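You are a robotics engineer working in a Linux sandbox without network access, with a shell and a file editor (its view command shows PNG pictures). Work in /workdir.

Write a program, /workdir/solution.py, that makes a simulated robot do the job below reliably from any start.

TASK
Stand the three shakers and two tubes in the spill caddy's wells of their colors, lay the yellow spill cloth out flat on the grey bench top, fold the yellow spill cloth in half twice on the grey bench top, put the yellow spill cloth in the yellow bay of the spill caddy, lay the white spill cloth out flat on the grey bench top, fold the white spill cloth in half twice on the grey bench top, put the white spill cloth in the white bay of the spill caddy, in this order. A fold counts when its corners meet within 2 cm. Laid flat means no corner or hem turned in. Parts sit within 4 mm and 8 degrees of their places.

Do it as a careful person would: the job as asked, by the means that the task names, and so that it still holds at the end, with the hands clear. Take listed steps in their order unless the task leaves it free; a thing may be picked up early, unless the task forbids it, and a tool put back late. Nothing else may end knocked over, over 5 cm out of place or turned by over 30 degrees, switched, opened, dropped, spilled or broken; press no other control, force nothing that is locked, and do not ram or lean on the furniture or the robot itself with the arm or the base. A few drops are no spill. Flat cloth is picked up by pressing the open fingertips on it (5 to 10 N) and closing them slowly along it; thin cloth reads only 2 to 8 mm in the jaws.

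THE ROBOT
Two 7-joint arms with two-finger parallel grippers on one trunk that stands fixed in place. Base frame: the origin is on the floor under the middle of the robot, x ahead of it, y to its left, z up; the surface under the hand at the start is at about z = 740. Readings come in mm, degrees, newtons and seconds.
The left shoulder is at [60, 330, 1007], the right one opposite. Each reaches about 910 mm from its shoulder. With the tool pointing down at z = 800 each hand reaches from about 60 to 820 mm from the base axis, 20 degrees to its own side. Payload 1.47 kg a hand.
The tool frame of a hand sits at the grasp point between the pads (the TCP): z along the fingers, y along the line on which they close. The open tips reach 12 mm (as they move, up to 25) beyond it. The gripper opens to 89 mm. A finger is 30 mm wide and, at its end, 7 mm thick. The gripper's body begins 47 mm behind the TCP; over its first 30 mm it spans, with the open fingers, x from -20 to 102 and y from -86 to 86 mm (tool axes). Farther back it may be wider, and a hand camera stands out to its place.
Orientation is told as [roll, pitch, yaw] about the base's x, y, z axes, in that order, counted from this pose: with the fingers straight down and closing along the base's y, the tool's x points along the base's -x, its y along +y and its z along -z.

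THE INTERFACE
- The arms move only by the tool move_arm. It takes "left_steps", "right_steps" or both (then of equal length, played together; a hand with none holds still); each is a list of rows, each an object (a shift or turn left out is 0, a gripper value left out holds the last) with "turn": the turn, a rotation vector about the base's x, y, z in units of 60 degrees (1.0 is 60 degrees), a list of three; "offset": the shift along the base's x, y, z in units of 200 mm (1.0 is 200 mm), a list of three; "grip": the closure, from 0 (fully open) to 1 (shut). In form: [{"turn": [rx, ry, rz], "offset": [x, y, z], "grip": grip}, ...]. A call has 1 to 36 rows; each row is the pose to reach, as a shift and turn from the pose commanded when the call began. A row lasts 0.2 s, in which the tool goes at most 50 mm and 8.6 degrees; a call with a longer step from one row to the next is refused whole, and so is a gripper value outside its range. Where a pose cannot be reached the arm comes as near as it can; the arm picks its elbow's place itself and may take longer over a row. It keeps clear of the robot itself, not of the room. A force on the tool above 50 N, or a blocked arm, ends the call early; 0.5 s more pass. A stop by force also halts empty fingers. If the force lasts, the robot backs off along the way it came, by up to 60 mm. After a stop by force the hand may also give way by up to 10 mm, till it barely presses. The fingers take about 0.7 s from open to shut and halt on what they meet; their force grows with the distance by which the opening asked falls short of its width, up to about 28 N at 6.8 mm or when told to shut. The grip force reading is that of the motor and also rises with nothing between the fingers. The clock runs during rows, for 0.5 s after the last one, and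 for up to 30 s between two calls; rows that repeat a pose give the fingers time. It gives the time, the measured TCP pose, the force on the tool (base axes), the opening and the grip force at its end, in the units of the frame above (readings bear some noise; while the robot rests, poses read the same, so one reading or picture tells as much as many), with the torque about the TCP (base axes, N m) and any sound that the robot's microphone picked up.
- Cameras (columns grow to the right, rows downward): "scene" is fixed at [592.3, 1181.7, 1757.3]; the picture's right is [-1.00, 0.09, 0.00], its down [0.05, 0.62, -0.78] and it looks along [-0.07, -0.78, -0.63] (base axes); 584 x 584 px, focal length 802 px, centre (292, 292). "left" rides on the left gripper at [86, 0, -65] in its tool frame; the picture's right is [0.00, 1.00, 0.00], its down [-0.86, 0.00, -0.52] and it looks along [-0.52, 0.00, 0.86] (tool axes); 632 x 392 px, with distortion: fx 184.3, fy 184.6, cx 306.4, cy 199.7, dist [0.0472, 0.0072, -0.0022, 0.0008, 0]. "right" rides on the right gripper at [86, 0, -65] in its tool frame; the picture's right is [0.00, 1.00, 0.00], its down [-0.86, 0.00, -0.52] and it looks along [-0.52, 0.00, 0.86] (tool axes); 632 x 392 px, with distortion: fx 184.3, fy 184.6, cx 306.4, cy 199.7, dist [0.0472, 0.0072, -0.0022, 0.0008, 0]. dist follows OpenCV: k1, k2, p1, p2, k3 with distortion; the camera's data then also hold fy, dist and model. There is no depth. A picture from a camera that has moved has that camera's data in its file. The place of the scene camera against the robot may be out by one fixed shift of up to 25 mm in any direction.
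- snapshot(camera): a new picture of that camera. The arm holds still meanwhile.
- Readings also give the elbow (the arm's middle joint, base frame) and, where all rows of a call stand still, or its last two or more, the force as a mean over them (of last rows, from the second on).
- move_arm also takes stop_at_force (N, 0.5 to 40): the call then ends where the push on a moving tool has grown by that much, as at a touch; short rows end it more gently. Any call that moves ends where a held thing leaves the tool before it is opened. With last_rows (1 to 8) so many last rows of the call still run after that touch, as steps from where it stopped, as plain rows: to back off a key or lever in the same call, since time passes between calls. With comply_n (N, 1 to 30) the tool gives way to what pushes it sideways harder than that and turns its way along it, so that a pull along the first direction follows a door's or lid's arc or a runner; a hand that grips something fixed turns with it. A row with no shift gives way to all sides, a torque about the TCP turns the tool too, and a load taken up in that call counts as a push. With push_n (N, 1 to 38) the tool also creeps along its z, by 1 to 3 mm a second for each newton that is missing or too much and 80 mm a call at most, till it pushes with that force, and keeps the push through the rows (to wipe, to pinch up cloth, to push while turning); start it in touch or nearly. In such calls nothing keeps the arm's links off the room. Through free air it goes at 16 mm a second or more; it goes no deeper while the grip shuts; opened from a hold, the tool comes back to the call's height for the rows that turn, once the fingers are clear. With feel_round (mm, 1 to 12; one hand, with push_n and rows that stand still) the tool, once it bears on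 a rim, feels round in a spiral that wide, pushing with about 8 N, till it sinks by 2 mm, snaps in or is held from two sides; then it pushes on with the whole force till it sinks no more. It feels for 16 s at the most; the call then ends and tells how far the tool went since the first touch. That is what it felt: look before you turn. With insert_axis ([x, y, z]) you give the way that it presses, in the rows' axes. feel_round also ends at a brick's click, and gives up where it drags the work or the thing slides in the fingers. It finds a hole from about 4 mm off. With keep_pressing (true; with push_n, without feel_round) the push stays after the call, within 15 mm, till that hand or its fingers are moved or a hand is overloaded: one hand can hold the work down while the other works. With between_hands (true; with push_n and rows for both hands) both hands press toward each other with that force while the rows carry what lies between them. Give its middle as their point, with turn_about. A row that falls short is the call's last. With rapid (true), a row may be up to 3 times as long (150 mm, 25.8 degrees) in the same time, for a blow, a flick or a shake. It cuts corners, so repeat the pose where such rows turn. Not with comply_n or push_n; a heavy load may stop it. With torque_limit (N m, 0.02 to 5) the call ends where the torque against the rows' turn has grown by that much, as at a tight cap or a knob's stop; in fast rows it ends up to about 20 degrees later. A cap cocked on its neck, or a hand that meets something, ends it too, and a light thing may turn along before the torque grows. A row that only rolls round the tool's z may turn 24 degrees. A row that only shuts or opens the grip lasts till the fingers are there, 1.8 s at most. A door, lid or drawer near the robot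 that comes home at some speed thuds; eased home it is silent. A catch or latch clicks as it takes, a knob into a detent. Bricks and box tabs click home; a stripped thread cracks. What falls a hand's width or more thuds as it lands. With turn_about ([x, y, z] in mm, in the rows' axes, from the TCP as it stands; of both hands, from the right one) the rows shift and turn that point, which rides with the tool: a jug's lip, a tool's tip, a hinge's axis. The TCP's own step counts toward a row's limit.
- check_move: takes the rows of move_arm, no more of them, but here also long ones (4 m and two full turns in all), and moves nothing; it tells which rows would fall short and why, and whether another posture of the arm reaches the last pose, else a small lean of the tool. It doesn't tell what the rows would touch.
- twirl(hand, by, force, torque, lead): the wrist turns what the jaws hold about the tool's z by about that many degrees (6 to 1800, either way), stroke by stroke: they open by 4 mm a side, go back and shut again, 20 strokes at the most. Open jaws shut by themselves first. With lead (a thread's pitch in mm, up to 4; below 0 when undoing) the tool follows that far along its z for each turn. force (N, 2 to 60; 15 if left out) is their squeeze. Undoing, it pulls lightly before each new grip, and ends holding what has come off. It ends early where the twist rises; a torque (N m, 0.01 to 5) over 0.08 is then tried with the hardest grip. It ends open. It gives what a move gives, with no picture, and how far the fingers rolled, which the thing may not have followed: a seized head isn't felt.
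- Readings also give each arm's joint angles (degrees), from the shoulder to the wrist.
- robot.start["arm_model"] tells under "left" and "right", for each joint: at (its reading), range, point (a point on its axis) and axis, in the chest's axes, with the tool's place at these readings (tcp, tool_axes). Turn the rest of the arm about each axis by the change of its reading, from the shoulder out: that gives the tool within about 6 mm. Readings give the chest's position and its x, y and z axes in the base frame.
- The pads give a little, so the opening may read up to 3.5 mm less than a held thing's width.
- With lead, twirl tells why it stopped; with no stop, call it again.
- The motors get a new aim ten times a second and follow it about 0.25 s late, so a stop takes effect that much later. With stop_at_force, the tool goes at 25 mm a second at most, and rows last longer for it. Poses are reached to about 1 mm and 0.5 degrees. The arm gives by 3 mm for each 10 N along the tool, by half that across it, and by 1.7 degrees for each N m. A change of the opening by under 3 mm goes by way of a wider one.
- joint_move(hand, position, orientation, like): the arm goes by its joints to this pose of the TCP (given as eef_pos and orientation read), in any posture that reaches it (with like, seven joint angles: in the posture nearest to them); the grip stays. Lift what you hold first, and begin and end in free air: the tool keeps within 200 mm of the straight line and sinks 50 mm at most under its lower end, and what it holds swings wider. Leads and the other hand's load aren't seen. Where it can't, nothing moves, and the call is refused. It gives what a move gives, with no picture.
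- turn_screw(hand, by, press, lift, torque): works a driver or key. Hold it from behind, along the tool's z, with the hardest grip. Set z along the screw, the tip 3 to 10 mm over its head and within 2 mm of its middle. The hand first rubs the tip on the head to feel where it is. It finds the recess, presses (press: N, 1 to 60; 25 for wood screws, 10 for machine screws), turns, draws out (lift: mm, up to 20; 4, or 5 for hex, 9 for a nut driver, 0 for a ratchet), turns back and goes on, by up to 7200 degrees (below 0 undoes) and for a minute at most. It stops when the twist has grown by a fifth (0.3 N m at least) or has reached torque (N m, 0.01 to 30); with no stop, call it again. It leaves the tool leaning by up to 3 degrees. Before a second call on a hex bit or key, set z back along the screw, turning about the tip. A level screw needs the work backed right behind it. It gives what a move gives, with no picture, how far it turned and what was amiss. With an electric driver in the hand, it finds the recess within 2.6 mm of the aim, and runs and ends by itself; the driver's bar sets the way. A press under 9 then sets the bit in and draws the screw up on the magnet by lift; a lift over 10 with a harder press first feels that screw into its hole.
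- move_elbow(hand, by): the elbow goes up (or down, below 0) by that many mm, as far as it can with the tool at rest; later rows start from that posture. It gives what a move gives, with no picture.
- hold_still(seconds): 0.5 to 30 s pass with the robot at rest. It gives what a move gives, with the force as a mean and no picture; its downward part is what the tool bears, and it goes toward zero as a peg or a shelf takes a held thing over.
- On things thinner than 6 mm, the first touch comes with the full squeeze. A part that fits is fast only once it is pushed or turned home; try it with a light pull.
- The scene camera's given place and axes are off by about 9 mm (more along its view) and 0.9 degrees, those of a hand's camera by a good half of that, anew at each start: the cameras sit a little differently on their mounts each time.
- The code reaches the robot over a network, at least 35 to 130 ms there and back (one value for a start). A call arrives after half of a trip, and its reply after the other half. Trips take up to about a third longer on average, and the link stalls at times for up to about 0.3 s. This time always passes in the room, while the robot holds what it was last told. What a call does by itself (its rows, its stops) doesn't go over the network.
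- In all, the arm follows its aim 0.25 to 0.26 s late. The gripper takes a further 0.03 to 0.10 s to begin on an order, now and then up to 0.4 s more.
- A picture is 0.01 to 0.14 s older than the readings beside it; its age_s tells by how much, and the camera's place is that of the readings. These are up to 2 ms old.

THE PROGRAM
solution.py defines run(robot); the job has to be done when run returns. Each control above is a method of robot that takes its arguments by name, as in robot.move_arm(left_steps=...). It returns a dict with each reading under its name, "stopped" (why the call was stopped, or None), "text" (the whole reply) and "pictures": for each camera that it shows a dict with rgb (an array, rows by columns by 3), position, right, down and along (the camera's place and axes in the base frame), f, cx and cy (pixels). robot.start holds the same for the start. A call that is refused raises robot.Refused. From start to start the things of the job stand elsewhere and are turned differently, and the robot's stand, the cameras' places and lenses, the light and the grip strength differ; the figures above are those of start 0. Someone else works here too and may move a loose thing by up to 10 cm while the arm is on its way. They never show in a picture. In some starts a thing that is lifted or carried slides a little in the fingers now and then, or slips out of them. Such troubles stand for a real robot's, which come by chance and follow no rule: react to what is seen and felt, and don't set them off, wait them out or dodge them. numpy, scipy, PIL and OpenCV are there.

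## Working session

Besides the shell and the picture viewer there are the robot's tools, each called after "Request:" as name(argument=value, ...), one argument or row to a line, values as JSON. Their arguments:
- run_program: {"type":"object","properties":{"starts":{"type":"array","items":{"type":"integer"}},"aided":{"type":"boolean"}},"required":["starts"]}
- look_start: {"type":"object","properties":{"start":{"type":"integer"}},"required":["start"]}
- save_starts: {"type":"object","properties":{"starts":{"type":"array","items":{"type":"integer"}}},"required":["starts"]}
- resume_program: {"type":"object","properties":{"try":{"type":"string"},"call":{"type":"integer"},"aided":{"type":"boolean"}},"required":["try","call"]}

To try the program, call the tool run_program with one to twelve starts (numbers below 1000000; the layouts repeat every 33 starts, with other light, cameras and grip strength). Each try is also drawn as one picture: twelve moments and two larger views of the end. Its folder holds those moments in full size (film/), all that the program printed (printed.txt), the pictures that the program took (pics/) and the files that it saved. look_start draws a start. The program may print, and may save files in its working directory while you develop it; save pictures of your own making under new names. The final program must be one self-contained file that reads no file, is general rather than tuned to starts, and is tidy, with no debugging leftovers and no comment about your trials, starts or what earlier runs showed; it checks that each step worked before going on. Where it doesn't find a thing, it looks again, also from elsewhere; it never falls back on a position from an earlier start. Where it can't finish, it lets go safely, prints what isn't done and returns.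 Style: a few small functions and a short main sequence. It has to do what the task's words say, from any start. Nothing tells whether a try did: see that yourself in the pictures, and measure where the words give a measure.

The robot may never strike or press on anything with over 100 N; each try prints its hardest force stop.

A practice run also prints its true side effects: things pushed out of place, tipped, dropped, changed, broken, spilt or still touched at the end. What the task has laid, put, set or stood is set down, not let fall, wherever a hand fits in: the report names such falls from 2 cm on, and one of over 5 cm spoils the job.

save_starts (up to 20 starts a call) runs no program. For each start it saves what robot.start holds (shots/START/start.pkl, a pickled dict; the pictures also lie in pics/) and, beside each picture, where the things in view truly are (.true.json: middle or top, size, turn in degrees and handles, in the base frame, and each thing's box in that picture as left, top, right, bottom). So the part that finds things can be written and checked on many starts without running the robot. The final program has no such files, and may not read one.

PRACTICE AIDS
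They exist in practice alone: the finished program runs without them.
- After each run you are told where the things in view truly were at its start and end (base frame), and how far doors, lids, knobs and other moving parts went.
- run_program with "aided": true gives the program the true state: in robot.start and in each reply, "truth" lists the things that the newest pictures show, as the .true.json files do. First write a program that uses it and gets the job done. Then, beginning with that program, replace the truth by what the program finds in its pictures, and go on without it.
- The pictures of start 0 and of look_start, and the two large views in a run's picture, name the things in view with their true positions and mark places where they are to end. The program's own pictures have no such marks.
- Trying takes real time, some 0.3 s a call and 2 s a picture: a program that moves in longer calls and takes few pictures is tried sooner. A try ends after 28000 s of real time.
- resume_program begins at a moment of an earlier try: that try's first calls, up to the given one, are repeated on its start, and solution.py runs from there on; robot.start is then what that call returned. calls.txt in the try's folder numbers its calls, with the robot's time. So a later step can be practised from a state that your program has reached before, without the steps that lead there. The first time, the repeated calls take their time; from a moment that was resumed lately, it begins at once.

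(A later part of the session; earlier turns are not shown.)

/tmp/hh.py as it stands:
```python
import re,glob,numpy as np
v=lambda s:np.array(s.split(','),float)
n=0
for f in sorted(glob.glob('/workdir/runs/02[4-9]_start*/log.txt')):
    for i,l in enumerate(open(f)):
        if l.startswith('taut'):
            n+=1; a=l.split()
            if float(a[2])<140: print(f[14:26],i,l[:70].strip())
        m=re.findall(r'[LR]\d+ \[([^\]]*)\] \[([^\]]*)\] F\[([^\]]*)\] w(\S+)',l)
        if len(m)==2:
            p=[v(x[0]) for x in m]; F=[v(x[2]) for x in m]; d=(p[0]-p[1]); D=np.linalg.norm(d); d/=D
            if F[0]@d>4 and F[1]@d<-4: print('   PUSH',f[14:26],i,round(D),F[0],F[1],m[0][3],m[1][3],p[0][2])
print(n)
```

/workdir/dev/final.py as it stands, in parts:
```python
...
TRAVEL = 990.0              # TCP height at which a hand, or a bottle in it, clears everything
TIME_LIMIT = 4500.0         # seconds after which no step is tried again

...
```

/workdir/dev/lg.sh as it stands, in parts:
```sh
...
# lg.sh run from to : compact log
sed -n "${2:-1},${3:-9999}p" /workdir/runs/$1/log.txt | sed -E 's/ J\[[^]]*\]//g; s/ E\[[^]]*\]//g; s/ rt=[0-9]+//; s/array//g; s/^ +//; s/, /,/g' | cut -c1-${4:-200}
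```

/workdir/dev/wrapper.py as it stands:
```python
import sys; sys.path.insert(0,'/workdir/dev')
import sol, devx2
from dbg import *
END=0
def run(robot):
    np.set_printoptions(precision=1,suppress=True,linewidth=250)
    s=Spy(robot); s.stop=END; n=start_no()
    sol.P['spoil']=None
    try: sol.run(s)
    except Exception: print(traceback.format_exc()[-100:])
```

```bash
cd /workdir && sed -i 's/^TIME_LIMIT = 4500.0 /TIME_LIMIT = 6000.0 /' dev/parts/10_core.py && sh dev/final.sh && (cd dev && python3 t23.py 22 5 2>&1 | cut -c1-200) && cp -r dev/parts dev/parts_030 && cp dev/final.py dev/final_030.py
cp dev/wrapper.py solution.py && sed -i "s/^END=.*/END=$(( $(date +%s) + 4200 ))/" solution.py
```

```text
unused globals []
lines 1942 longest 120
22 y 96  0 [] el 10 jm 0 wall -594 margin 194 (-400, [541.0, -354.0, 783.0], [-37.0, 21.0, 30.0, 129.0, 9.0, 30.0, 3.0], 0)
22 w 97  0 [] el 9 jm 0 wall -594 margin 210 (-384, [400.0, -450.0, 1030.0], [17.0, -27.0, -30.0, 129.0, -14.0, 76.0, -7.0], 0)
5 y 99  0 [] el 11 jm 0 wall -694 margin 255 (-439, [400.0, -450.0, 1030.0], [36.0, -34.0, -43.0, 128.0, -23.0, 79.0, 2.0], 0)
5 w 110  0 [] el 12 jm 0 wall -694 margin 255 (-439, [400.0, -450.0, 1030.0], [36.0, -34.0, -43.0, 128.0, -23.0, 79.0, 2.0], 0)
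```

Request:
run_program(
  starts=[463,472,474,482,483,485,487,490,465,468,471,550],
)

```text
start 463: the program ran to its end; ended at 915 s after 422 calls; force stops 0; side effects: none; picture: runs/030_start463/film.png
truly, at the start (base frame, mm): spill caddy middle [487.0, -545.0, 756.0], turned 67.0 degrees; orange acid neutralizer shaker middle [589.0, -301.0, 787.0], turned -82.0 degrees; blue base neutralizer shaker middle [688.0, -77.0, 787.0], turned -118.0 degrees; purple absorbent shaker middle [495.0, -252.0, 787.0], turned 179.0 degrees; black waste bag tube middle [407.0, -109.0, 780.0], turned -158.0 degrees; green test strip tube middle [774.0, -21.0, 780.0], turned -148.0 degrees; yellow spill cloth middle [726.0, 147.0, 759.0]; grey bench top top [599.0, -298.0, 740.0], turned -90.0 degrees; yellow bay of the spill caddy top [558.0, -607.0, 744.0], turned 67.0 degrees; white spill cloth middle [576.0, 238.0, 758.0]; white bay of the spill caddy top [392.0, -538.0, 744.0], turned 67.0 degrees
truly, at the end (base frame, mm): spill caddy middle [487.0, -545.0, 756.0], turned 67.0 degrees; orange acid neutralizer shaker middle [654.0, -515.0, 791.0], turned -101.0 degrees; blue base neutralizer shaker middle [582.0, -485.0, 791.0], turned -157.0 degrees; purple absorbent shaker middle [510.0, -456.0, 791.0], turned 153.0 degrees; black waste bag tube middle [445.0, -429.0, 784.0], turned 155.0 degrees; green test strip tube middle [387.0, -404.0, 784.0], turned 131.0 degrees; yellow spill cloth middle [546.0, -606.0, 756.0]; grey bench top top [599.0, -298.0, 740.0], turned -90.0 degrees; yellow bay of the spill caddy top [558.0, -607.0, 744.0], turned 67.0 degrees; white spill cloth middle [384.0, -543.0, 757.0]; white bay of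 the spill caddy top [392.0, -538.0, 744.0], turned 67.0 degrees; folded teal scrub top middle [428.0, 488.0, 769.0], turned -89.0 degrees; folded teal scrub top middle [435.0, 491.0, 749.0], turned -91.0 degrees

start 472: the program ran to its end; ended at 1114 s after 532 calls; force stops 0; side effects: none; picture: runs/030_start472/film.png
truly, at the start (base frame, mm): spill caddy middle [609.0, -367.0, 756.0], turned -80.0 degrees; orange acid neutralizer shaker middle [620.0, 140.0, 787.0], turned 42.0 degrees; blue base neutralizer shaker middle [602.0, -58.0, 787.0], turned -74.0 degrees; purple absorbent shaker middle [814.0, 29.0, 787.0], turned -114.0 degrees; black waste bag tube middle [533.0, -77.0, 780.0], turned -163.0 degrees; green test strip tube middle [465.0, -130.0, 780.0], turned -110.0 degrees; yellow spill cloth middle [725.0, 247.0, 759.0]; grey bench top top [599.0, -198.0, 740.0], turned -90.0 degrees; yellow bay of the spill caddy top [515.0, -353.0, 744.0], turned -80.0 degrees; white spill cloth middle [576.0, 338.0, 758.0]; white bay of the spill caddy top [693.0, -321.0, 744.0], turned -80.0 degrees
truly, at the end (base frame, mm): spill caddy middle [608.0, -367.0, 756.0], turned -80.0 degrees; orange acid neutralizer shaker middle [482.0, -482.0, 791.0], turned 82.0 degrees; blue base neutralizer shaker middle [559.0, -468.0, 791.0], turned -116.0 degrees; purple absorbent shaker middle [636.0, -454.0, 791.0], turned -152.0 degrees; black waste bag tube middle [704.0, -443.0, 784.0], turned 16.0 degrees; green test strip tube middle [767.0, -431.0, 784.0], turned -129.0 degrees; yellow spill cloth middle [504.0, -345.0, 757.0]; grey bench top top [599.0, -198.0, 740.0], turned -90.0 degrees; yellow bay of the spill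 caddy top [514.0, -353.0, 744.0], turned -80.0 degrees; white spill cloth middle [698.0, -313.0, 756.0]; white bay of the spill caddy top [692.0, -321.0, 744.0], turned -80.0 degrees; folded teal scrub top middle [428.0, 588.0, 769.0], turned -89.0 degrees; folded teal scrub top middle [435.0, 591.0, 749.0], turned -91.0 degrees

start 474: the program ran to its end; ended at 2283 s after 966 calls; force stops 0; side effects: none; picture: runs/030_start474/film.png
truly, at the start (base frame, mm): spill caddy middle [491.0, -574.0, 756.0], turned 123.0 degrees; orange acid neutralizer shaker middle [709.0, -31.0, 787.0], turned -109.0 degrees; blue base neutralizer shaker middle [505.0, -119.0, 787.0], turned 57.0 degrees; purple absorbent shaker middle [685.0, -194.0, 787.0], turned 55.0 degrees; black waste bag tube middle [542.0, -319.0, 780.0], turned 15.0 degrees; green test strip tube middle [691.0, -104.0, 780.0], turned 75.0 degrees; yellow spill cloth middle [726.0, 197.0, 759.0]; grey bench top top [599.0, -248.0, 740.0], turned -90.0 degrees; yellow bay of the spill caddy top [583.0, -551.0, 744.0], turned 123.0 degrees; white spill cloth middle [529.0, 247.0, 758.0]; white bay of the spill caddy top [432.0, -648.0, 744.0], turned 123.0 degrees
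truly, at the end (base frame, mm): spill caddy middle [491.0, -574.0, 756.0], turned 123.0 degrees; orange acid neutralizer shaker middle [561.0, -420.0, 791.0], turned -114.0 degrees; blue base neutralizer shaker middle [495.0, -461.0, 791.0], turned 14.0 degrees; purple absorbent shaker middle [430.0, -503.0, 791.0], turned 15.0 degrees; black waste bag tube middle [371.0, -541.0, 784.0], turned -23.0 degrees; green test strip tube middle [318.0, -577.0, 784.0], turned 162.0 degrees; yellow spill cloth middle [595.0, -555.0, 756.0]; grey bench top top [599.0, -248.0, 740.0], turned -90.0 degrees; yellow bay of the spill caddy top [582.0, -551.0, 744.0], turned 123.0 degrees; white spill cloth middle [443.0, -646.0, 756.0]; white bay of the spill caddy top [431.0, -648.0, 744.0], turned 123.0 degrees; folded teal scrub top middle [428.0, 538.0, 769.0], turned -89.0 degrees; folded teal scrub top middle [435.0, 541.0, 749.0], turned -91.0 degrees

start 482: the program ran to its end; ended at 2149 s after 958 calls; force stops 0; side effects: none; picture: runs/030_start482/film.png
truly, at the start (base frame, mm): spill caddy middle [572.0, -628.0, 756.0], turned 105.0 degrees; orange acid neutralizer shaker middle [430.0, -75.0, 787.0], turned -29.0 degrees; blue base neutralizer shaker middle [591.0, -274.0, 787.0], turned -129.0 degrees; purple absorbent shaker middle [390.0, -252.0, 787.0], turned -24.0 degrees; black waste bag tube middle [723.0, -395.0, 780.0], turned -100.0 degrees; green test strip tube middle [517.0, -346.0, 780.0], turned 148.0 degrees; yellow spill cloth middle [726.0, 147.0, 759.0]; grey bench top top [599.0, -298.0, 740.0], turned -90.0 degrees; yellow bay of the spill caddy top [666.0, -634.0, 744.0], turned 105.0 degrees; white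 spill cloth middle [576.0, 238.0, 758.0]; white bay of the spill caddy top [492.0, -680.0, 744.0], turned 105.0 degrees
truly, at the end (base frame, mm): spill caddy middle [572.0, -628.0, 756.0], turned 105.0 degrees; orange acid neutralizer shaker middle [687.0, -502.0, 791.0], turned -79.0 degrees; blue base neutralizer shaker middle [611.0, -522.0, 791.0], turned -139.0 degrees; purple absorbent shaker middle [536.0, -541.0, 791.0], turned 143.0 degrees; black waste bag tube middle [468.0, -560.0, 784.0], turned -139.0 degrees; green test strip tube middle [407.0, -575.0, 784.0], turned -156.0 degrees; yellow spill cloth middle [673.0, -629.0, 756.0]; grey bench top top [599.0, -298.0, 740.0], turned -90.0 degrees; white spill cloth middle [499.0, -684.0, 756.0]; white bay of the spill caddy top [492.0, -680.0, 744.0], turned 105.0 degrees; folded teal scrub top middle [428.0, 488.0, 769.0], turned -89.0 degrees; folded teal scrub top middle [435.0, 491.0, 749.0], turned -91.0 degrees

start 483: the program ran to its end; ended at 774 s after 368 calls; force stops 0; side effects: none; picture: runs/030_start483/film.png
truly, at the start (base frame, mm): spill caddy middle [584.0, -456.0, 756.0], turned -174.0 degrees; orange acid neutralizer shaker middle [733.0, -159.0, 787.0], turned -134.0 degrees; blue base neutralizer shaker middle [591.0, -75.0, 787.0], turned 89.0 degrees; purple absorbent shaker middle [651.0, 98.0, 787.0], turned -177.0 degrees; black waste bag tube middle [671.0, 13.0, 780.0], turned 128.0 degrees; green test strip tube middle [665.0, -108.0, 780.0], turned 48.0 degrees; yellow spill cloth middle [775.0, 297.0, 759.0]; grey bench top top [649.0, -148.0, 740.0], turned -90.0 degrees; yellow bay of the spill caddy top [605.0, -364.0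, 744.0], turned -174.0 degrees; white spill cloth middle [626.0, 388.0, 758.0]; white bay of the spill caddy top [623.0, -543.0, 744.0], turned -174.0 degrees
truly, at the end (base frame, mm): spill caddy middle [583.0, -456.0, 756.0], turned -175.0 degrees; orange acid neutralizer shaker middle [479.0, -321.0, 791.0], turned 153.0 degrees; blue base neutralizer shaker middle [485.0, -399.0, 791.0], turned 70.0 degrees; purple absorbent shaker middle [493.0, -476.0, 791.0], turned 84.0 degrees; black waste bag tube middle [499.0, -547.0, 784.0], turned 13.0 degrees; green test strip tube middle [505.0, -610.0, 784.0], turned -64.0 degrees; yellow spill cloth middle [613.0, -369.0, 756.0]; grey bench top top [649.0, -148.0, 740.0], turned -90.0 degrees; yellow bay of the spill caddy top [605.0, -364.0, 744.0], turned -175.0 degrees; white spill cloth middle [630.0, -552.0, 756.0]; white bay of the spill caddy top [622.0, -543.0, 744.0], turned -175.0 degrees; folded teal scrub top middle [478.0, 638.0, 769.0], turned -89.0 degrees; folded teal scrub top middle [485.0, 641.0, 749.0], turned -91.0 degrees

start 485: the program ran to its end; ended at 1081 s after 498 calls; force stops 0; side effects: none; picture: runs/030_start485/film.png
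truly, at the start (base frame, mm): spill caddy middle [640.0, -447.0, 756.0], turned 90.0 degrees; orange acid neutralizer shaker middle [615.0, 159.0, 787.0], turned 101.0 degrees; blue base neutralizer shaker middle [535.0, -240.0, 787.0], turned -167.0 degrees; purple absorbent shaker middle [702.0, -87.0, 787.0], turned -49.0 degrees; black waste bag tube middle [603.0, -167.0, 780.0], turned -113.0 degrees; green test strip tube middle [541.0, -128.0, 780.0], turned 76.0 degrees; yellow spill cloth middle [775.0, 297.0, 759.0]; grey bench top top [649.0, -148.0, 740.0], turned -90.0 degrees; yellow bay of the spill caddy top [730.0, -477.0, 744.0], turned 90.0 degrees; white spill cloth middle [626.0, 388.0, 758.0]; white bay of the spill caddy top [550.0, -477.0, 744.0], turned 90.0 degrees
truly, at the end (base frame, mm): spill caddy middle [640.0, -447.0, 756.0], turned 90.0 degrees; orange acid neutralizer shaker middle [784.0, -356.0, 791.0], turned 58.0 degrees; blue base neutralizer shaker middle [706.0, -355.0, 791.0], turned 165.0 degrees; purple absorbent shaker middle [627.0, -355.0, 791.0], turned -72.0 degrees; black waste bag tube middle [557.0, -356.0, 784.0], turned -73.0 degrees; green test strip tube middle [493.0, -355.0, 784.0], turned 80.0 degrees; yellow spill cloth middle [739.0, -481.0, 756.0]; grey bench top top [649.0, -148.0, 740.0], turned -90.0 degrees; yellow bay of the spill caddy top [730.0, -477.0, 744.0], turned 90.0 degrees; white spill cloth middle [560.0, -487.0, 756.0]; white bay of the spill caddy top [550.0, -477.0, 744.0], turned 90.0 degrees; folded teal scrub top middle [478.0, 638.0, 769.0], turned -89.0 degrees; folded teal scrub top middle [485.0, 641.0, 749.0], turned -91.0 degrees

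start 487: the program ran to its end; ended at 1707 s after 751 calls; force stops 0; side effects: none; picture: runs/030_start487/film.png
truly, at the start (base frame, mm): spill caddy middle [526.0, -443.0, 756.0], turned 126.0 degrees; orange acid neutralizer shaker middle [683.0, -18.0, 787.0], turned -92.0 degrees; blue base neutralizer shaker middle [617.0, -98.0, 787.0], turned 69.0 degrees; purple absorbent shaker middle [662.0, 114.0, 787.0], turned 52.0 degrees; black waste bag tube middle [501.0, -172.0, 780.0], turned 121.0 degrees; green test strip tube middle [638.0, 51.0, 780.0], turned -31.0 degrees; yellow spill cloth middle [775.0, 297.0, 759.0]; grey bench top top [649.0, -148.0, 740.0], turned -90.0 degrees; yellow bay of the spill caddy top [617.0, -415.0, 744.0], turned 126.0 degrees; white spill cloth middle [557.0, 368.0, 759.0]; white bay of the spill caddy top [471.0, -520.0, 744.0], turned 126.0 degrees
truly, at the end (base frame, mm): spill caddy middle [526.0, -443.0, 756.0], turned 126.0 degrees; orange acid neutralizer shaker middle [589.0, -285.0, 791.0], turned -98.0 degrees; blue base neutralizer shaker middle [525.0, -329.0, 791.0], turned 45.0 degrees; purple absorbent shaker middle [462.0, -376.0, 791.0], turned 22.0 degrees; black waste bag tube middle [405.0, -416.0, 784.0], turned 147.0 degrees; green test strip tube middle [354.0, -455.0, 784.0], turned -96.0 degrees; yellow spill cloth middle [622.0, -410.0, 757.0]; grey bench top top [649.0, -148.0, 740.0], turned -90.0 degrees; yellow bay of the spill caddy top [617.0, -415.0, 744.0], turned 126.0 degrees; white spill cloth middle [474.0, -524.0, 756.0]; white bay of the spill caddy top [471.0, -520.0, 744.0], turned 126.0 degrees; folded teal scrub top middle [478.0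, 638.0, 769.0], turned -89.0 degrees; folded teal scrub top middle [485.0, 641.0, 749.0], turned -91.0 degrees

start 490: the program ran to its end; ended at 1383 s after 718 calls; force stops 0; side effects: none; picture: runs/030_start490/film.png
truly, at the start (base frame, mm): spill caddy middle [628.0, -210.0, 756.0], turned 97.0 degrees; orange acid neutralizer shaker middle [481.0, 122.0, 787.0], turned 15.0 degrees; blue base neutralizer shaker middle [580.0, 99.0, 787.0], turned -103.0 degrees; purple absorbent shaker middle [742.0, 66.0, 787.0], turned -162.0 degrees; black waste bag tube middle [592.0, 248.0, 780.0], turned 46.0 degrees; green test strip tube middle [679.0, 136.0, 780.0], turned -180.0 degrees; yellow spill cloth middle [726.0, 347.0, 759.0]; grey bench top top [599.0, -98.0, 740.0], turned -90.0 degrees; yellow bay of the spill caddy top [721.0, -228.0, 744.0], turned 97.0 degrees; white spill cloth middle [576.0, 438.0, 758.0]; white bay of the spill caddy top [543.0, -251.0, 744.0], turned 97.0 degrees
truly, at the end (base frame, mm): spill caddy middle [628.0, -210.0, 756.0], turned 97.0 degrees; orange acid neutralizer shaker middle [481.0, 122.0, 787.0], turned 15.0 degrees; blue base neutralizer shaker middle [500.0, -20.0, 761.0], turned -179.0 degrees; purple absorbent shaker middle [742.0, 66.0, 787.0], turned -162.0 degrees; black waste bag tube middle [592.0, 248.0, 780.0], turned 46.0 degrees; green test strip tube middle [679.0, 136.0, 780.0], turned -180.0 degrees; yellow spill cloth middle [726.0, 347.0, 759.0]; grey bench top top [599.0, -98.0, 740.0], turned -90.0 degrees; yellow bay of the spill caddy top [721.0, -228.0, 744.0], turned 97.0 degrees; white spill cloth middle [576.0, 438.0, 758.0]; white bay of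 the spill caddy top [543.0, -251.0, 744.0], turned 97.0 degrees; folded teal scrub top middle [429.0, 688.0, 769.0], turned -89.0 degrees; folded teal scrub top middle [436.0, 691.0, 749.0], turned -91.0 degrees

start 465: the program ran to its end; ended at 1266 s after 581 calls; force stops 0; side effects: none; picture: runs/030_start465/film.png
truly, at the start (base frame, mm): spill caddy middle [517.0, -452.0, 756.0], turned -42.0 degrees; orange acid neutralizer shaker middle [651.0, 125.0, 787.0], turned 1.0 degrees; blue base neutralizer shaker middle [773.0, -21.0, 787.0], turned -67.0 degrees; purple absorbent shaker middle [532.0, -134.0, 787.0], turned -137.0 degrees; black waste bag tube middle [698.0, -86.0, 780.0], turned 168.0 degrees; green test strip tube middle [637.0, 1.0, 780.0], turned -33.0 degrees; yellow spill cloth middle [725.0, 247.0, 759.0]; grey bench top top [599.0, -198.0, 740.0], turned -90.0 degrees; yellow bay of the spill caddy top [434.0, -498.0, 744.0], turned -42.0 degrees; white spill cloth middle [576.0, 338.0, 758.0]; white bay of the spill caddy top [556.0, -365.0, 744.0], turned -42.0 degrees
truly, at the end (base frame, mm): spill caddy middle [517.0, -452.0, 756.0], turned -42.0 degrees; orange acid neutralizer shaker middle [488.0, -621.0, 791.0], turned -75.0 degrees; blue base neutralizer shaker middle [541.0, -563.0, 791.0], turned -41.0 degrees; purple absorbent shaker middle [594.0, -504.0, 791.0], turned -178.0 degrees; black waste bag tube middle [641.0, -454.0, 784.0], turned 99.0 degrees; green test strip tube middle [684.0, -406.0, 784.0], turned 36.0 degrees; yellow spill cloth middle [423.0, -497.0, 756.0]; grey bench top top [599.0, -198.0, 740.0], turned -90.0 degrees; yellow bay of the spill caddy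 top [434.0, -498.0, 744.0], turned -42.0 degrees; white spill cloth middle [559.0, -354.0, 757.0]; white bay of the spill caddy top [556.0, -365.0, 744.0], turned -42.0 degrees; folded teal scrub top middle [428.0, 588.0, 769.0], turned -89.0 degrees; folded teal scrub top middle [435.0, 591.0, 749.0], turned -91.0 degrees

start 468: the program ran to its end; ended at 1091 s after 493 calls; force stops 0; side effects: none; picture: runs/030_start468/film.png
truly, at the start (base frame, mm): spill caddy middle [492.0, -534.0, 756.0], turned -22.0 degrees; orange acid neutralizer shaker middle [662.0, -101.0, 787.0], turned 173.0 degrees; blue base neutralizer shaker middle [630.0, -272.0, 787.0], turned -66.0 degrees; purple absorbent shaker middle [669.0, 65.0, 787.0], turned 121.0 degrees; black waste bag tube middle [705.0, -175.0, 780.0], turned 133.0 degrees; green test strip tube middle [689.0, -229.0, 780.0], turned -93.0 degrees; yellow spill cloth middle [776.0, 147.0, 759.0]; grey bench top top [649.0, -298.0, 740.0], turned -90.0 degrees; yellow bay of the spill caddy top [431.0, -607.0, 744.0], turned -22.0 degrees; white spill cloth middle [626.0, 238.0, 758.0]; white bay of the spill caddy top [497.0, -439.0, 744.0], turned -22.0 degrees
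truly, at the end (base frame, mm): spill caddy middle [490.0, -532.0, 756.0], turned -22.0 degrees; orange acid neutralizer shaker middle [521.0, -700.0, 791.0], turned 114.0 degrees; blue base neutralizer shaker middle [551.0, -627.0, 791.0], turned -103.0 degrees; purple absorbent shaker middle [581.0, -556.0, 791.0], turned 4.0 degrees; black waste bag tube middle [606.0, -491.0, 784.0], turned 147.0 degrees; green test strip tube middle [630.0, -430.0, 784.0], turned 8.0 degrees; yellow spill cloth middle [427.0, -598.0, 756.0]; grey bench top top [649.0, -298.0, 740.0], turned -90.0 degrees; yellow bay of the spill caddy top [429.0, -604.0, 744.0], turned -22.0 degrees; white spill cloth middle [486.0, -445.0, 758.0]; white bay of the spill caddy top [496.0, -437.0, 744.0], turned -22.0 degrees; folded teal scrub top middle [479.0, 488.0, 769.0], turned -89.0 degrees; folded teal scrub top middle [486.0, 491.0, 749.0], turned -91.0 degrees

start 471: the program ran to its end; ended at 1613 s after 693 calls; force stops 0; side effects: none; picture: runs/030_start471/film.png
truly, at the start (base frame, mm): spill caddy middle [444.0, -239.0, 756.0], turned -20.0 degrees; orange acid neutralizer shaker middle [726.0, -111.0, 787.0], turned -172.0 degrees; blue base neutralizer shaker middle [814.0, -157.0, 787.0], turned 173.0 degrees; purple absorbent shaker middle [701.0, 121.0, 787.0], turned -4.0 degrees; black waste bag tube middle [581.0, 146.0, 780.0], turned -168.0 degrees; green test strip tube middle [670.0, 14.0, 780.0], turned 179.0 degrees; yellow spill cloth middle [726.0, 248.0, 759.0]; grey bench top top [599.0, -198.0, 740.0], turned -90.0 degrees; yellow bay of the spill caddy top [385.0, -312.0, 744.0], turned -20.0 degrees; white spill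 cloth middle [576.0, 338.0, 758.0]; white bay of the spill caddy top [448.0, -144.0, 744.0], turned -20.0 degrees
truly, at the end (base frame, mm): spill caddy middle [444.0, -238.0, 756.0], turned -20.0 degrees; orange acid neutralizer shaker middle [480.0, -406.0, 791.0], turned 160.0 degrees; blue base neutralizer shaker middle [507.0, -332.0, 791.0], turned 69.0 degrees; purple absorbent shaker middle [534.0, -258.0, 791.0], turned -135.0 degrees; black waste bag tube middle [558.0, -192.0, 784.0], turned 166.0 degrees; green test strip tube middle [580.0, -134.0, 784.0], turned 172.0 degrees; yellow spill cloth middle [382.0, -303.0, 756.0]; grey bench top top [599.0, -198.0, 740.0], turned -90.0 degrees; yellow bay of the spill caddy top [384.0, -312.0, 744.0], turned -20.0 degrees; white spill cloth middle [438.0, -147.0, 756.0]; white bay of the spill caddy top [447.0, -143.0, 744.0], turned -20.0 degrees; folded teal scrub top middle [428.0, 588.0, 769.0], turned -89.0 degrees; folded teal scrub top middle [435.0, 591.0, 749.0], turned -91.0 degrees

start 550: the program ran to its end; ended at 2096 s after 925 calls; force stops 0; side effects: none; picture: runs/030_start550/film.png
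truly, at the start (base frame, mm): spill caddy middle [471.0, -298.0, 756.0], turned 115.0 degrees; orange acid neutralizer shaker middle [764.0, 166.0, 787.0], turned -16.0 degrees; blue base neutralizer shaker middle [534.0, -33.0, 787.0], turned 85.0 degrees; purple absorbent shaker middle [599.0, 54.0, 787.0], turned 46.0 degrees; black waste bag tube middle [513.0, 88.0, 780.0], turned 124.0 degrees; green test strip tube middle [527.0, 187.0, 780.0], turned 151.0 degrees; yellow spill cloth middle [726.0, 447.0, 759.0]; grey bench top top [599.0, 2.0, 740.0], turned -90.0 degrees; yellow bay of the spill caddy top [565.0, -287.0, 744.0], turned 115.0 degrees; white spill cloth middle [576.0, 538.0, 758.0]; white bay of the spill caddy top [402.0, -363.0, 744.0], turned 115.0 degrees
truly, at the end (base frame, mm): spill caddy middle [468.0, -298.0, 756.0], turned 115.0 degrees; orange acid neutralizer shaker middle [559.0, -154.0, 791.0], turned -69.0 degrees; blue base neutralizer shaker middle [488.0, -187.0, 791.0], turned 71.0 degrees; purple absorbent shaker middle [418.0, -220.0, 791.0], turned 27.0 degrees; black waste bag tube middle [355.0, -250.0, 784.0], turned 21.0 degrees; green test strip tube middle [296.0, -277.0, 784.0], turned -158.0 degrees; yellow spill cloth middle [557.0, -293.0, 756.0]; grey bench top top [599.0, 2.0, 740.0], turned -90.0 degrees; yellow bay of the spill caddy top [563.0, -287.0, 744.0], turned 115.0 degrees; white spill cloth middle [414.0, -367.0, 757.0]; white bay of the spill caddy top [400.0, -363.0, 744.0], turned 115.0 degrees; folded teal scrub top middle [429.0, 788.0, 769.0], turned -89.0 degrees; folded teal scrub top middle [436.0, 791.0, 749.0], turned -91.0 degrees
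```

```bash
cd /workdir && cp dev/final_030.py solution.py && python3 /tmp/hh.py | grep -E "030_" | head; for d in runs/030_start*; do echo $d blocked $(grep -c -E "leant on|was blocked" $d/log.txt) done $(grep -c "ALL DONE" $d/log.txt); done; grep -v "^   " runs/030_start490/log.txt | cut -c1-250 | head -40
```

```text
runs/030_start463 blocked 0 done 1
runs/030_start465 blocked 0 done 1
runs/030_start468 blocked 0 done 1
runs/030_start471 blocked 0 done 1
runs/030_start472 blocked 0 done 1
runs/030_start474 blocked 0 done 1
runs/030_start482 blocked 0 done 1
runs/030_start483 blocked 0 done 1
runs/030_start485 blocked 0 done 1
runs/030_start487 blocked 0 done 1
runs/030_start490 blocked 0 done 0
runs/030_start550 blocked 0 done 1
bench [ 194. -690.] [986. 502.] caddy [ 628.2 -209.8   97.5] mount [ 2.1 -1.6  1.3  0.7  0.  -0.3]
transfer ('blue', True) {'green': array([677.8, 146.8]), 'black': array([584.4, 253.9]), 'purple': array([738.5,  77.7]), 'blue': array([576.7, 100.1]), 'orange': array([477.2, 132. ])} ('right', array([576.7, 100.1, 820. ,  24.8,   0. ,   0. ]), arr
seen blue [581.   99.5] [24.8  0.   0. ]
well blue [ 681.1 -110. ] 0.0865517685332385 [ 628.2 -209.8   97.5]
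transfer None {'green': array([675.6, 150.4]), 'black': array([591.4, 252.5]), 'purple': array([739.4,  66.2]), 'blue': array([634.8, -11.5, 296. ]), 'orange': array([479.8, 120.9])} None
fallen blue [635.7 -15.3 296. ] 0.9497342705726624 left [635.7 -15.3 767.  -64.    0.   -0. ]
transfer None {'green': array([677.7, 141.6]), 'black': array([581.9, 253.6]), 'purple': array([737.8,  74.1]), 'blue': array([499.5, -19.5, 272. ]), 'orange': array([477.1, 128.5])} None
fallen blue [501.6 -23.  272. ] 0.9242017269134521 left [501.6 -23.  767.  -88.    0.   -0. ]
transfer None {'green': array([677.8, 146.1]), 'black': array([584. , 254.6]), 'purple': array([738.5,  77.7]), 'blue': array([564. ,  44.5, 280. ]), 'orange': array([477. , 131.6])} None
fallen blue [565.9  41.4 280. ] 0.9214211106300354 left [565.9  41.4 767.  -80.    0.   -0. ]
transfer None {'green': array([675.6, 150.1]), 'black': array([591. , 252.1]), 'purple': array([739.6,  65.9]), 'blue': array([501.3, -21.3, 272. ]), 'orange': array([479.5, 121.5])} None
fallen blue [502.3 -22.3 272. ] 0.9260084629058838 left [502.3 -22.3 767.  -88.    0.   -0. ]
transfer None {'green': array([677.7, 141.6]), 'black': array([616.6, 391. ]), 'purple': array([737.7,  74.1]), 'blue': array([404.6, -16.7, 264. ]), 'orange': array([476.5, 128.6])} None
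fallen blue [406.  -21.1 264. ] 0.9238678812980652 left [406.  -21.1 767.  -96.    0.   -0. ]
transfer None {'green': array([677.8, 146.1]), 'black': array([584. , 253.9]), 'purple': array([738.5,  77.8]), 'blue': array([500.3, -20.1, 272. ]), 'orange': array([477.1, 131.8])} None
fallen blue [501.4 -22.5 272. ] 0.9318174123764038 left [501.4 -22.5 767.  -88.    0.   -0. ]
transfer None {'green': array([675.6, 150.8]), 'black': array([590.8, 252.4]), 'purple': array([739.4,  66.3]), 'blue': array([566.2,  42.3, 280. ]), 'orange': array([479.8, 120.8])} None
fallen blue [566.5  40.7 280. ] 0.9307358264923096 left [566.5  40.7 767.  -80.    0.   -0. ]
transfer None {'green': array([677.7, 141.6]), 'black': array([617.1, 391.3]), 'purple': array([737.7,  74.1]), 'blue': array([500. , -19.4, 272. ]), 'orange': array([476.1, 128.5])} None
fallen blue [501.8 -22.8 272. ] 0.9226847887039185 left [501.8 -22.8 767.  -88.    0.   -0. ]
transfer None {'green': array([677.9, 146.6]), 'black': array([583.9, 254.6]), 'purple': array([738.5,  77.7]), 'blue': array([564.4,  44.1, 280. ]), 'orange': array([477.2, 131.9])} None
fallen blue [565.7  40.9 280. ] 0.9233748912811279 left [565.7  40.9 767.  -80.    0.   -0. ]
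transfer None {'green': array([675.6, 150.4]), 'black': array([591., 252.]), 'purple': array([739.5,  66.6]), 'blue': array([501.7, -21.5, 272. ]), 'orange': array([479.5, 121.1])} None
fallen blue [502.5 -22.4 272. ] 0.9295036792755127 left [502.5 -22.4 767.  -88.    0.   -0. ]
transfer None {'green': array([677.7, 141.6]), 'black': array([581.6, 252.6]), 'purple': array([737.7,  74.1]), 'blue': array([405.5, -16.3, 264. ]), 'orange': array([476.1, 128.5])} None
fallen blue [406.9 -20.8 264. ] 0.9223051071166992 left [406.9 -20.8 767.  -96.    0.   -0. ]
transfer None {'green': array([677.8, 146. ]), 'black': array([584. , 254.6]), 'purple': array([738.3,  77.3]), 'blue': array([501.2, -20.1, 272. ]), 'orange': array([477. , 131.5])} None
fallen blue [502.1 -22.5 272. ] 0.9343746900558472 left [502.1 -22.5 767.  -88.    0.   -0. ]
transfer None {'green': array([675.6, 149.7]), 'black': array([590.8, 252.5]), 'purple': array([739.7,  66.4]), 'blue': array([565.9,  44. , 280. ]), 'orange': array([479.8, 120.9])} None
fallen blue [566.9  42.2 280. ] 0.923039972782135 left [566.9  42.2 767.  -80.    0.   -0. ]
transfer None {'green': array([677.7, 141.6]), 'black': array([615.7, 388.6]), 'purple': array([737.8,  74.1]), 'blue': array([500.8, -18.7, 272. ]), 'orange': array([477. , 128.5])} None
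fallen blue [502.4 -21.5 272. ] 0.9279521703720093 left [502.4 -21.5 767.  -88.    0.   -0. ]
transfer None {'green': array([677.8, 146.7]), 'black': array([583.9, 254.6]), 'purple': array([738.3,  77.3]), 'blue': array([563.9,  46.5, 280. ]), 'orange': array([477. , 131.8])} None
fallen blue [565.6  42.7 280. ] 0.9179868698120117 left [565.6  42.7 767.  -80.    0.   -0. ]
transfer None {'green': array([675.5, 149.4]), 'black': array([590.6, 252. ]), 'purple': array([739.4,  66.5]), 'blue': array([501.2, -21.3, 272. ]), 'orange': array([479.8, 120.8])} None
fallen blue [502.2 -21.8 272. ] 0.9352884292602539 left [502.2 -21.8 767.  -88.    0.   -0. ]
transfer None {'green': array([677.7, 141.6]), 'black': array([581.7, 253.5]), 'purple': array([737.6,  74.4]), 'blue': array([404.1, -19.1, 264. ]), 'orange': array([477. , 128.5])} None
fallen blue [405.5 -23.5 264. ] 0.9244003295898438 left [405.5 -23.5 767.  -96.    0.   -0. ]
transfer None {'green': array([678.2, 147.1]), 'black': array([583.9, 254.5]), 'purple': array([738.3,  77.3]), 'blue': array([500.4, -22.1, 272. ]), 'orange': array([477.2, 131.7])} None
fallen blue [501.3 -23.4 272. ] 0.9276872277259827 left [501.3 -23.4 767.  -88.    0.   -0. ]
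```

```bash
cd /workdir && n=$(grep -n "^transfer" runs/030_start490/log.txt | head -1 | cut -d: -f1); sed -n "$n,$((n+95))p" runs/030_start490/log.txt | grep -v "out of reach, approached as far as the arm can: row 1$" | sed -E 's/ rt=[0-9]+//; s/ E\[[^]]*\]//g' | cut -c1-210
```

```text
transfer ('blue', True) {'green': array([677.8, 146.8]), 'black': array([584.4, 253.9]), 'purple': array([738.5,  77.7]), 'blue': array([576.7, 100.1]), 'orange': array([477.2, 132. ])} ('right', array([576.7, 
   #23 t=37.7   R17 [577.4, 100.6, 887.3] [-0.1, -0.1, -155.5] F[0.4, 0.1, -0.1] w88.7 g0.0 J[30, 48, 17, 62, -13, 72, 21]
   #24 snap pics/029_right.png
seen blue [581.   99.5] [24.8  0.   0. ]
   #25 t=38.9   R3 [581.2, 99.9, 878.3] [-0.1, -0.1, -155.0] F[-0.2, 0.1, -0.3] w67.9 g0.1 J[30, 48, 17, 62, -13, 71, 20]
   #26 t=41.8  {'stop_at_force': 5} R5 [580.8, 99.8, 819.4] [0.0, -0.1, -155.0] F[0.1, 0.5, 0.0] w67.9 g0.1 J[30, 52, 16, 66, -14, 64, 21]
   #27 t=43.6   R2 [580.9, 99.9, 819.7] [0.0, -0.1, -155.0] F[0.5, 0.2, -0.3] w41.9 g26.9 J[30, 52, 16, 66, -14, 64, 21]
   #28 t=45.5   R6 [580.7, 100.5, 951.2] [-0.1, 0.0, -155.0] F[-0.1, 1.0, -1.7] w41.9 g27.3 J[32, 48, 16, 51, -12, 83, 19]
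   #29 t=47.6   R9 [671.5, -92.2, 949.7] [0.5, 0.2, -160.3] F[0.9, -1.8, 0.0] w0.0 g22.2 J[14, 40, 13, 63, -9, 77, 6]
   TEXT heard: thud
   TEXT stopped in row 8 (right hand): the held thing left the tool; the commanded pose is now the measured one
well blue [ 681.1 -110. ] 0.0865517685332385 [ 628.2 -209.8   97.5]
   #30 t=50.2   L10 [380.3, 439.9, 1070.0] [0.2, 13.9, -180.0] F[-0.2, -0.4, 0.6] w89.0 g0.0 J[6, -42, -20, 137, -11, 69, -8] R10 [426.3, -264.0, 1081.0] [-0.2, 18.0, -179.4] F[0.7, -0.1, -0.2] w88.9 g0.0 J[4, 
   #31 t=51.1 move_elbow {'hand': 'left', 'by': 150} L0 [380.4, 440.2, 1070.0] [0.2, 13.9, -180.0] F[-0.1, 0.6, -0.7] w89.0 g0.2 J[-4, -40, -14, 137, -5, 68, -14]
   #32 snap pics/039_left.png
   #33 snap pics/040_right.png
   #34 t=53.4   L8 [570.6, 289.7, 1070.1] [0.2, 39.7, -179.9] F[0.0, 0.1, 0.5] w89.0 g0.0 J[0, -19, 4, 136, -4, 23, 8] R8 [570.4, -90.4, 1070.7] [0.0, 39.8, 179.9] F[0.3, 0.7, -0.3] w88.9 g0.1 J[-6, -8, 34, 122
   #35 snap pics/042_left.png
   #36 snap pics/043_right.png
   #37 t=55.6   L8 [350.6, 319.8, 1070.4] [-0.1, 14.1, 180.0] F[-0.3, 0.7, 0.7] w89.0 g0.1 J[2, -50, 0, 144, -1, 72, 3] R8 [380.7, 29.5, 1069.3] [-0.1, 14.0, 179.9] F[0.3, -0.7, 0.6] w88.9 g0.1 J[8, -9, 42, 111
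   #38 snap pics/046_left.png
   #39 snap pics/047_right.png
transfer None {'green': array([675.6, 150.4]), 'black': array([591.4, 252.5]), 'purple': array([739.4,  66.2]), 'blue': array([634.8, -11.5, 296. ]), 'orange': array([479.8, 120.9])} None
   #40 t=60.1   L5 [400.7, 450.5, 1029.9] [-0.1, -0.1, 179.8] F[-0.2, 0.5, 0.3] w89.0 g0.2 J[-2, -24, -15, 129, -6, 74, -14]
   #41 t=62.5   R9 [578.8, -3.3, 944.1] [0.2, 14.2, -147.7] F[0.2, -0.5, -0.7] w88.9 g0.0 J[2, 22, 34, 101, -17, 48, 11]
   #42 snap pics/051_right.png
   #43 t=64.3   R6 [544.4, -88.2, 944.9] [0.0, 14.0, -153.5] F[-0.2, 0.0, 0.3] w88.9 g0.0 J[-7, 7, 35, 118, -6, 42, 4]
   #44 snap pics/053_right.png
fallen blue [635.7 -15.3 296. ] 0.9497342705726624 left [635.7 -15.3 767.  -64.    0.   -0. ]
   #45 t=68.2   R11 [400.0, -449.6, 1030.1] [0.1, 0.1, -179.9] F[-0.2, -0.6, 0.0] w88.9 g0.1 J[-29, -23, 8, 129, 3, 74, -22]
   #46 t=72.2   L17 [635.7, -14.4, 886.6] [-0.1, 0.1, 116.1] F[-0.6, 0.4, -0.2] w67.9 g0.1 J[26, 46, 9, 64, -7, 70, -30]
   #47 t=77.5  {'stop_at_force': 5} L10 [634.6, -15.4, 767.2] [-0.1, 0.0, 116.1] F[-0.3, -0.4, 0.8] w67.9 g0.0 J[26, 54, 8, 70, -8, 56, -29]
   #48 t=79.3   L2 [634.5, -15.4, 767.3] [-0.1, 0.0, 116.1] F[0.0, -0.1, 0.4] w41.2 g28.2 J[26, 54, 8, 70, -8, 56, -29]
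   #49 t=81.5   L8 [634.7, -15.6, 948.4] [0.0, -0.1, 116.1] F[-0.1, -0.3, -2.3] w41.2 g27.9 J[26, 45, 9, 55, -7, 80, -30]
   #50 t=83.4   L6 [502.5, -21.7, 949.7] [0.1, 0.0, 91.3] F[-0.1, -0.7, -1.3] w41.2 g28.0 J[24, 20, 17, 95, -6, 66, -46]
   #51 t=91.7  {'stop_at_force': 4} L16 [502.2, -23.1, 767.2] [0.1, 0.0, 91.3] F[-0.6, -0.7, -0.3] w41.2 g28.3 J[28, 34, 12, 105, -10, 42, -44]
   TEXT stopped in row 16 (left hand): the force on the tool changed by as much as was asked; the commanded pose now lies on the row's line, as far along as the tool got
   #52 t=92.8   L1 [502.3, -23.1, 767.2] [0.1, 0.0, 91.3] F[0.6, 0.0, -0.4] w68.3 g0.1 J[28, 34, 12, 105, -10, 42, -44]
   #53 t=95.0   L8 [502.0, -21.7, 949.5] [0.1, 0.0, 91.3] F[0.0, -0.3, -1.3] w68.3 g0.0 J[25, 20, 15, 95, -6, 66, -46]
   #54 t=99.1   L14 [410.7, 310.4, 1070.1] [0.1, 14.0, -179.9] F[-0.1, -0.7, 0.3] w88.8 g0.1 J[4, -37, 0, 136, -1, 66, 4] R14 [460.1, -400.2, 1079.7] [0.1, 18.2, 180.0] F[0.4, 0.2, -0.3] w88.9 g0.0 J[-25, -29, 
   #55 snap pics/069_left.png
   #56 snap pics/070_right.png
   #57 t=101.3   L8 [599.7, 160.1, 1070.3] [0.3, 40.0, -179.7] F[-0.2, 0.0, -0.3] w88.8 g0.0 J[-2, -8, 21, 124, -22, 27, 36] R8 [600.0, -219.8, 1070.5] [0.0, 40.1, 179.9] F[-0.4, -0.1, 0.1] w88.9 g0.1 J[-27, -1
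   #58 snap pics/072_left.png
   #59 snap pics/073_right.png
   #60 t=103.5   L8 [380.2, 190.9, 1069.4] [0.1, 13.9, -179.9] F[-0.3, 0.1, -0.2] w88.8 g0.0 J[10, -37, 13, 136, 3, 68, 20] R8 [408.9, -100.5, 1070.4] [0.1, 14.0, -179.8] F[-0.2, -0.4, 0.5] w88.9 g0.1 J[-13, -3
   #61 t=104.8 move_elbow {'hand': 'right', 'by': 150} R0 [409.2, -101.0, 1070.3] [0.1, 14.0, -179.8] F[0.1, -0.1, 0.1] w88.9 g0.1 J[14, -23, 19, 125, 0, 65, 33]
   #62 snap pics/077_left.png
   #63 snap pics/078_right.png
transfer None {'green': array([677.7, 141.6]), 'black': array([581.9, 253.6]), 'purple': array([737.8,  74.1]), 'blue': array([499.5, -19.5, 272. ]), 'orange': array([477.1, 128.5])} None
   #64 t=109.3   L8 [400.5, 450.5, 1031.0] [0.0, 0.2, 179.9] F[0.7, -0.7, 1.2] w88.8 g0.0 J[0, -24, -16, 129, -7, 74, -13]
   #65 t=111.7   R9 [445.9, -18.5, 945.4] [0.1, 14.2, -140.9] F[-0.3, -0.3, -0.7] w88.9 g0.1 J[20, -3, 18, 128, 1, 40, -1]
   #66 snap pics/082_right.png
   #67 t=113.5   R6 [412.5, -101.5, 946.1] [-0.1, 14.1, -146.8] F[-0.9, -0.3, -0.2] w88.9 g0.1 J[19, -18, 14, 143, 7, 41, -6]
   #68 snap pics/084_right.png
fallen blue [501.6 -23.  272. ] 0.9242017269134521 left [501.6 -23.  767.  -88.    0.   -0. ]
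   #69 t=117.2   R10 [399.6, -448.4, 1030.4] [0.2, -0.1, 180.0] F[0.3, 0.3, -1.0] w88.9 g0.0 J[-5, -24, -12, 129, -5, 74, -14]
   #70 t=120.9   L16 [501.0, -22.6, 885.5] [-0.2, 0.3, 92.1] F[-0.6, 0.4, -0.2] w67.7 g0.1 J[32, 22, 8, 102, -3, 56, -47]
   #71 t=126.2  {'stop_at_force': 5} L10 [501.7, -22.4, 766.6] [-0.1, 0.3, 92.1] F[0.9, -0.3, -0.5] w67.7 g0.1 J[32, 34, 7, 106, -6, 41, -46]
   #72 t=128.1   L2 [501.8, -22.7, 766.8] [-0.2, -0.2, 92.1] F[-0.1, -0.2, 0.2] w41.6 g27.5 J[33, 34, 7, 105, -6, 41, -45]
   #73 t=130.4   L8 [501.0, -22.6, 950.7] [0.0, -0.1, 92.1] F[-0.9, -0.5, -1.8] w41.6 g27.4 J[31, 19, 9, 95, -3, 66, -47]
   #74 t=131.9   L5 [566.3, 42.5, 949.8] [0.0, 0.0, 100.2] F[0.3, 0.4, -1.8] w41.6 g27.6 J[25, 22, 5, 90, -2, 67, -49]
   #75 t=140.2  {'stop_at_force': 4} L16 [566.6, 41.8, 766.7] [0.0, -0.1, 100.2] F[0.7, 0.0, -0.9] w41.6 g27.1 J[26, 37, 4, 100, -3, 43, -48]
   TEXT stopped in row 16 (left hand): the force on the tool changed by as much as was asked; the commanded pose now lies on the row's line, as far along as the tool got
   #76 t=141.3   L1 [566.6, 41.8, 766.7] [0.0, -0.1, 100.2] F[0.0, -0.4, 0.6] w68.3 g0.1 J[26, 37, 4, 100, -3, 43, -48]
   #77 t=143.4   L8 [565.3, 41.1, 950.0] [0.0, 0.0, 100.2] F[0.3, 0.3, 0.3] w68.3 g0.1 J[25, 22, 5, 90, -2, 67, -49]
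   #78 t=147.3   L13 [429.0, 380.0, 1070.3] [0.1, 14.0, 180.0] F[0.5, -0.2, -0.2] w88.1 g0.0 J[5, -33, -11, 133, -5, 65, -3] R13 [479.5, -329.4, 1080.4] [0.1, 17.7, 179.9] F[-0.5, 0.3, -0.6] w88.9 g0.0 J[1, -26
   #79 snap pics/098_left.png
   #80 snap pics/099_right.png
   #81 t=149.6   L8 [620.1, 229.6, 1069.7] [0.0, 40.1, -179.8] F[0.5, 0.1, -0.3] w88.1 g0.1 J[6, -7, 5, 125, -17, 24, 24] R8 [619.3, -150.0, 1070.7] [0.0, 40.1, 179.9] F[0.8, 0.5, 0.3] w88.9 g0.0 J[0, -3, 20, 1
   #82 snap pics/102_left.png
   #83 snap pics/103_right.png
   #84 t=151.8   L8 [399.1, 260.1, 1070.4] [0.0, 14.0, -179.8] F[-0.1, 0.8, 0.1] w88.1 g0.2 J[11, -38, 2, 137, -2, 67, 14] R8 [428.7, -29.0, 1069.6] [0.4, 14.1, -179.7] F[-1.0, 0.2, 0.0] w88.9 g0.0 J[11, -10, 3
   #85 snap pics/105_left.png
   #86 snap pics/106_right.png
transfer None {'green': array([677.8, 146.1]), 'black': array([584. , 254.6]), 'purple': array([738.5,  77.7]), 'blue': array([564. ,  44.5, 280. ]), 'orange': array([477. , 131.6])} None
   #87 t=156.7   L6 [399.5, 449.8, 1030.1] [0.1, 0.1, 179.9] F[0.0, -0.2, 0.2] w88.1 g0.0 J[5, -25, -20, 129, -9, 75, -12]
   #88 t=159.0   R9 [512.4, 46.9, 946.0] [0.0, 13.7, -140.4] F[-0.7, 0.0, 0.0] w88.9 g0.1 J[13, 16, 30, 107, -11, 46, 8]
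   #89 snap pics/110_right.png
   #90 t=160.8   R6 [477.8, -38.7, 946.6] [0.0, 14.0, -145.0] F[0.0, 0.0, 0.9] w88.9 g0.0 J[6, 0, 29, 125, 0, 41, 0]
   #91 snap pics/112_right.png
fallen blue [565.9  41.4 280. ] 0.9214211106300354 left [565.9  41.4 767.  -80.    0.   -0. ]
   #92 t=164.2   R12 [398.9, -449.7, 1028.9] [-0.2, -0.1, -179.9] F[-0.2, -0.3, -0.2] w88.9 g0.0 J[-16, -23, -3, 129, -1, 74, -18]
   #93 t=168.4   L15 [566.6, 42.3, 886.1] [0.1, 0.0, 100.0] F[0.0, -0.3, 0.2] w68.4 g0.1 J[28, 26, 2, 96, -1, 58, -50]
   #94 t=173.8  {'stop_at_force': 5} L10 [565.7, 41.7, 767.2] [0.1, 0.0, 99.9] F[0.8, 1.1, 0.6] w68.4 g0.1 J[30, 36, 0, 101, 0, 43, -50]
   #95 t=175.6   L2 [565.7, 41.6, 767.2] [0.1, 0.0, 99.9] F[-0.4, -0.4, -0.2] w41.1 g28.3 J[30, 36, 0, 101, 0, 43, -50]
   #96 t=177.8   L8 [565.9, 42.0, 950.0] [0.1, 0.0, 99.9] F[1.4, 0.3, -1.7] w41.1 g28.0 J[29, 22, 1, 90, 0, 67, -50]
   #97 t=179.3   L5 [501.4, -22.4, 949.6] [0.1, 0.1, 91.5] F[0.1, 0.1, -2.2] w41.1 g28.5 J[34, 19, 5, 95, -2, 66, -49]
   #98 t=187.6  {'stop_at_force': 4} L16 [502.9, -22.1, 767.2] [0.1, 0.1, 91.5] F[-0.7, 0.0, -0.4] w41.1 g27.7 J[36, 34, 3, 105, -2, 41, -48]
   TEXT stopped in row 16 (left hand): the force on the tool changed by as much as was asked; the commanded pose now lies on the row's line, as far along as the tool got
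   #99 t=188.7   L1 [502.0, -22.0, 767.4] [0.1, 0.1, 91.5] F[0.4, -0.4, -0.2] w68.2 g0.0 J[36, 34, 3, 105, -2, 41, -48]
   #100 t=190.8   L8 [501.9, -21.3, 948.3] [0.1, 0.1, 91.5] F[0.1, 0.3, 0.0] w68.2 g0.0 J[34, 19, 5, 96, -2, 66, -49]
   #101 t=194.2   L14 [380.3, 439.2, 1069.5] [-0.1, 13.9, -179.8] F[0.3, 0.3, 0.1] w88.9 g0.1 J[3, -41, -18, 137, -10, 69, -9] R14 [429.3, -268.9, 1079.5] [-0.1, 18.0, -180.0] F[0.9, 0.1, -0.8] w88.9 g0.0 J[-7,
   #102 t=195.2 move_elbow {'hand': 'left', 'by': 150} L0 [380.2, 439.3, 1069.3] [-0.1, 13.9, -179.8] F[-0.4, 1.1, 0.2] w88.9 g0.0 J[-6, -40, -12, 138, -4, 68, -14]
```

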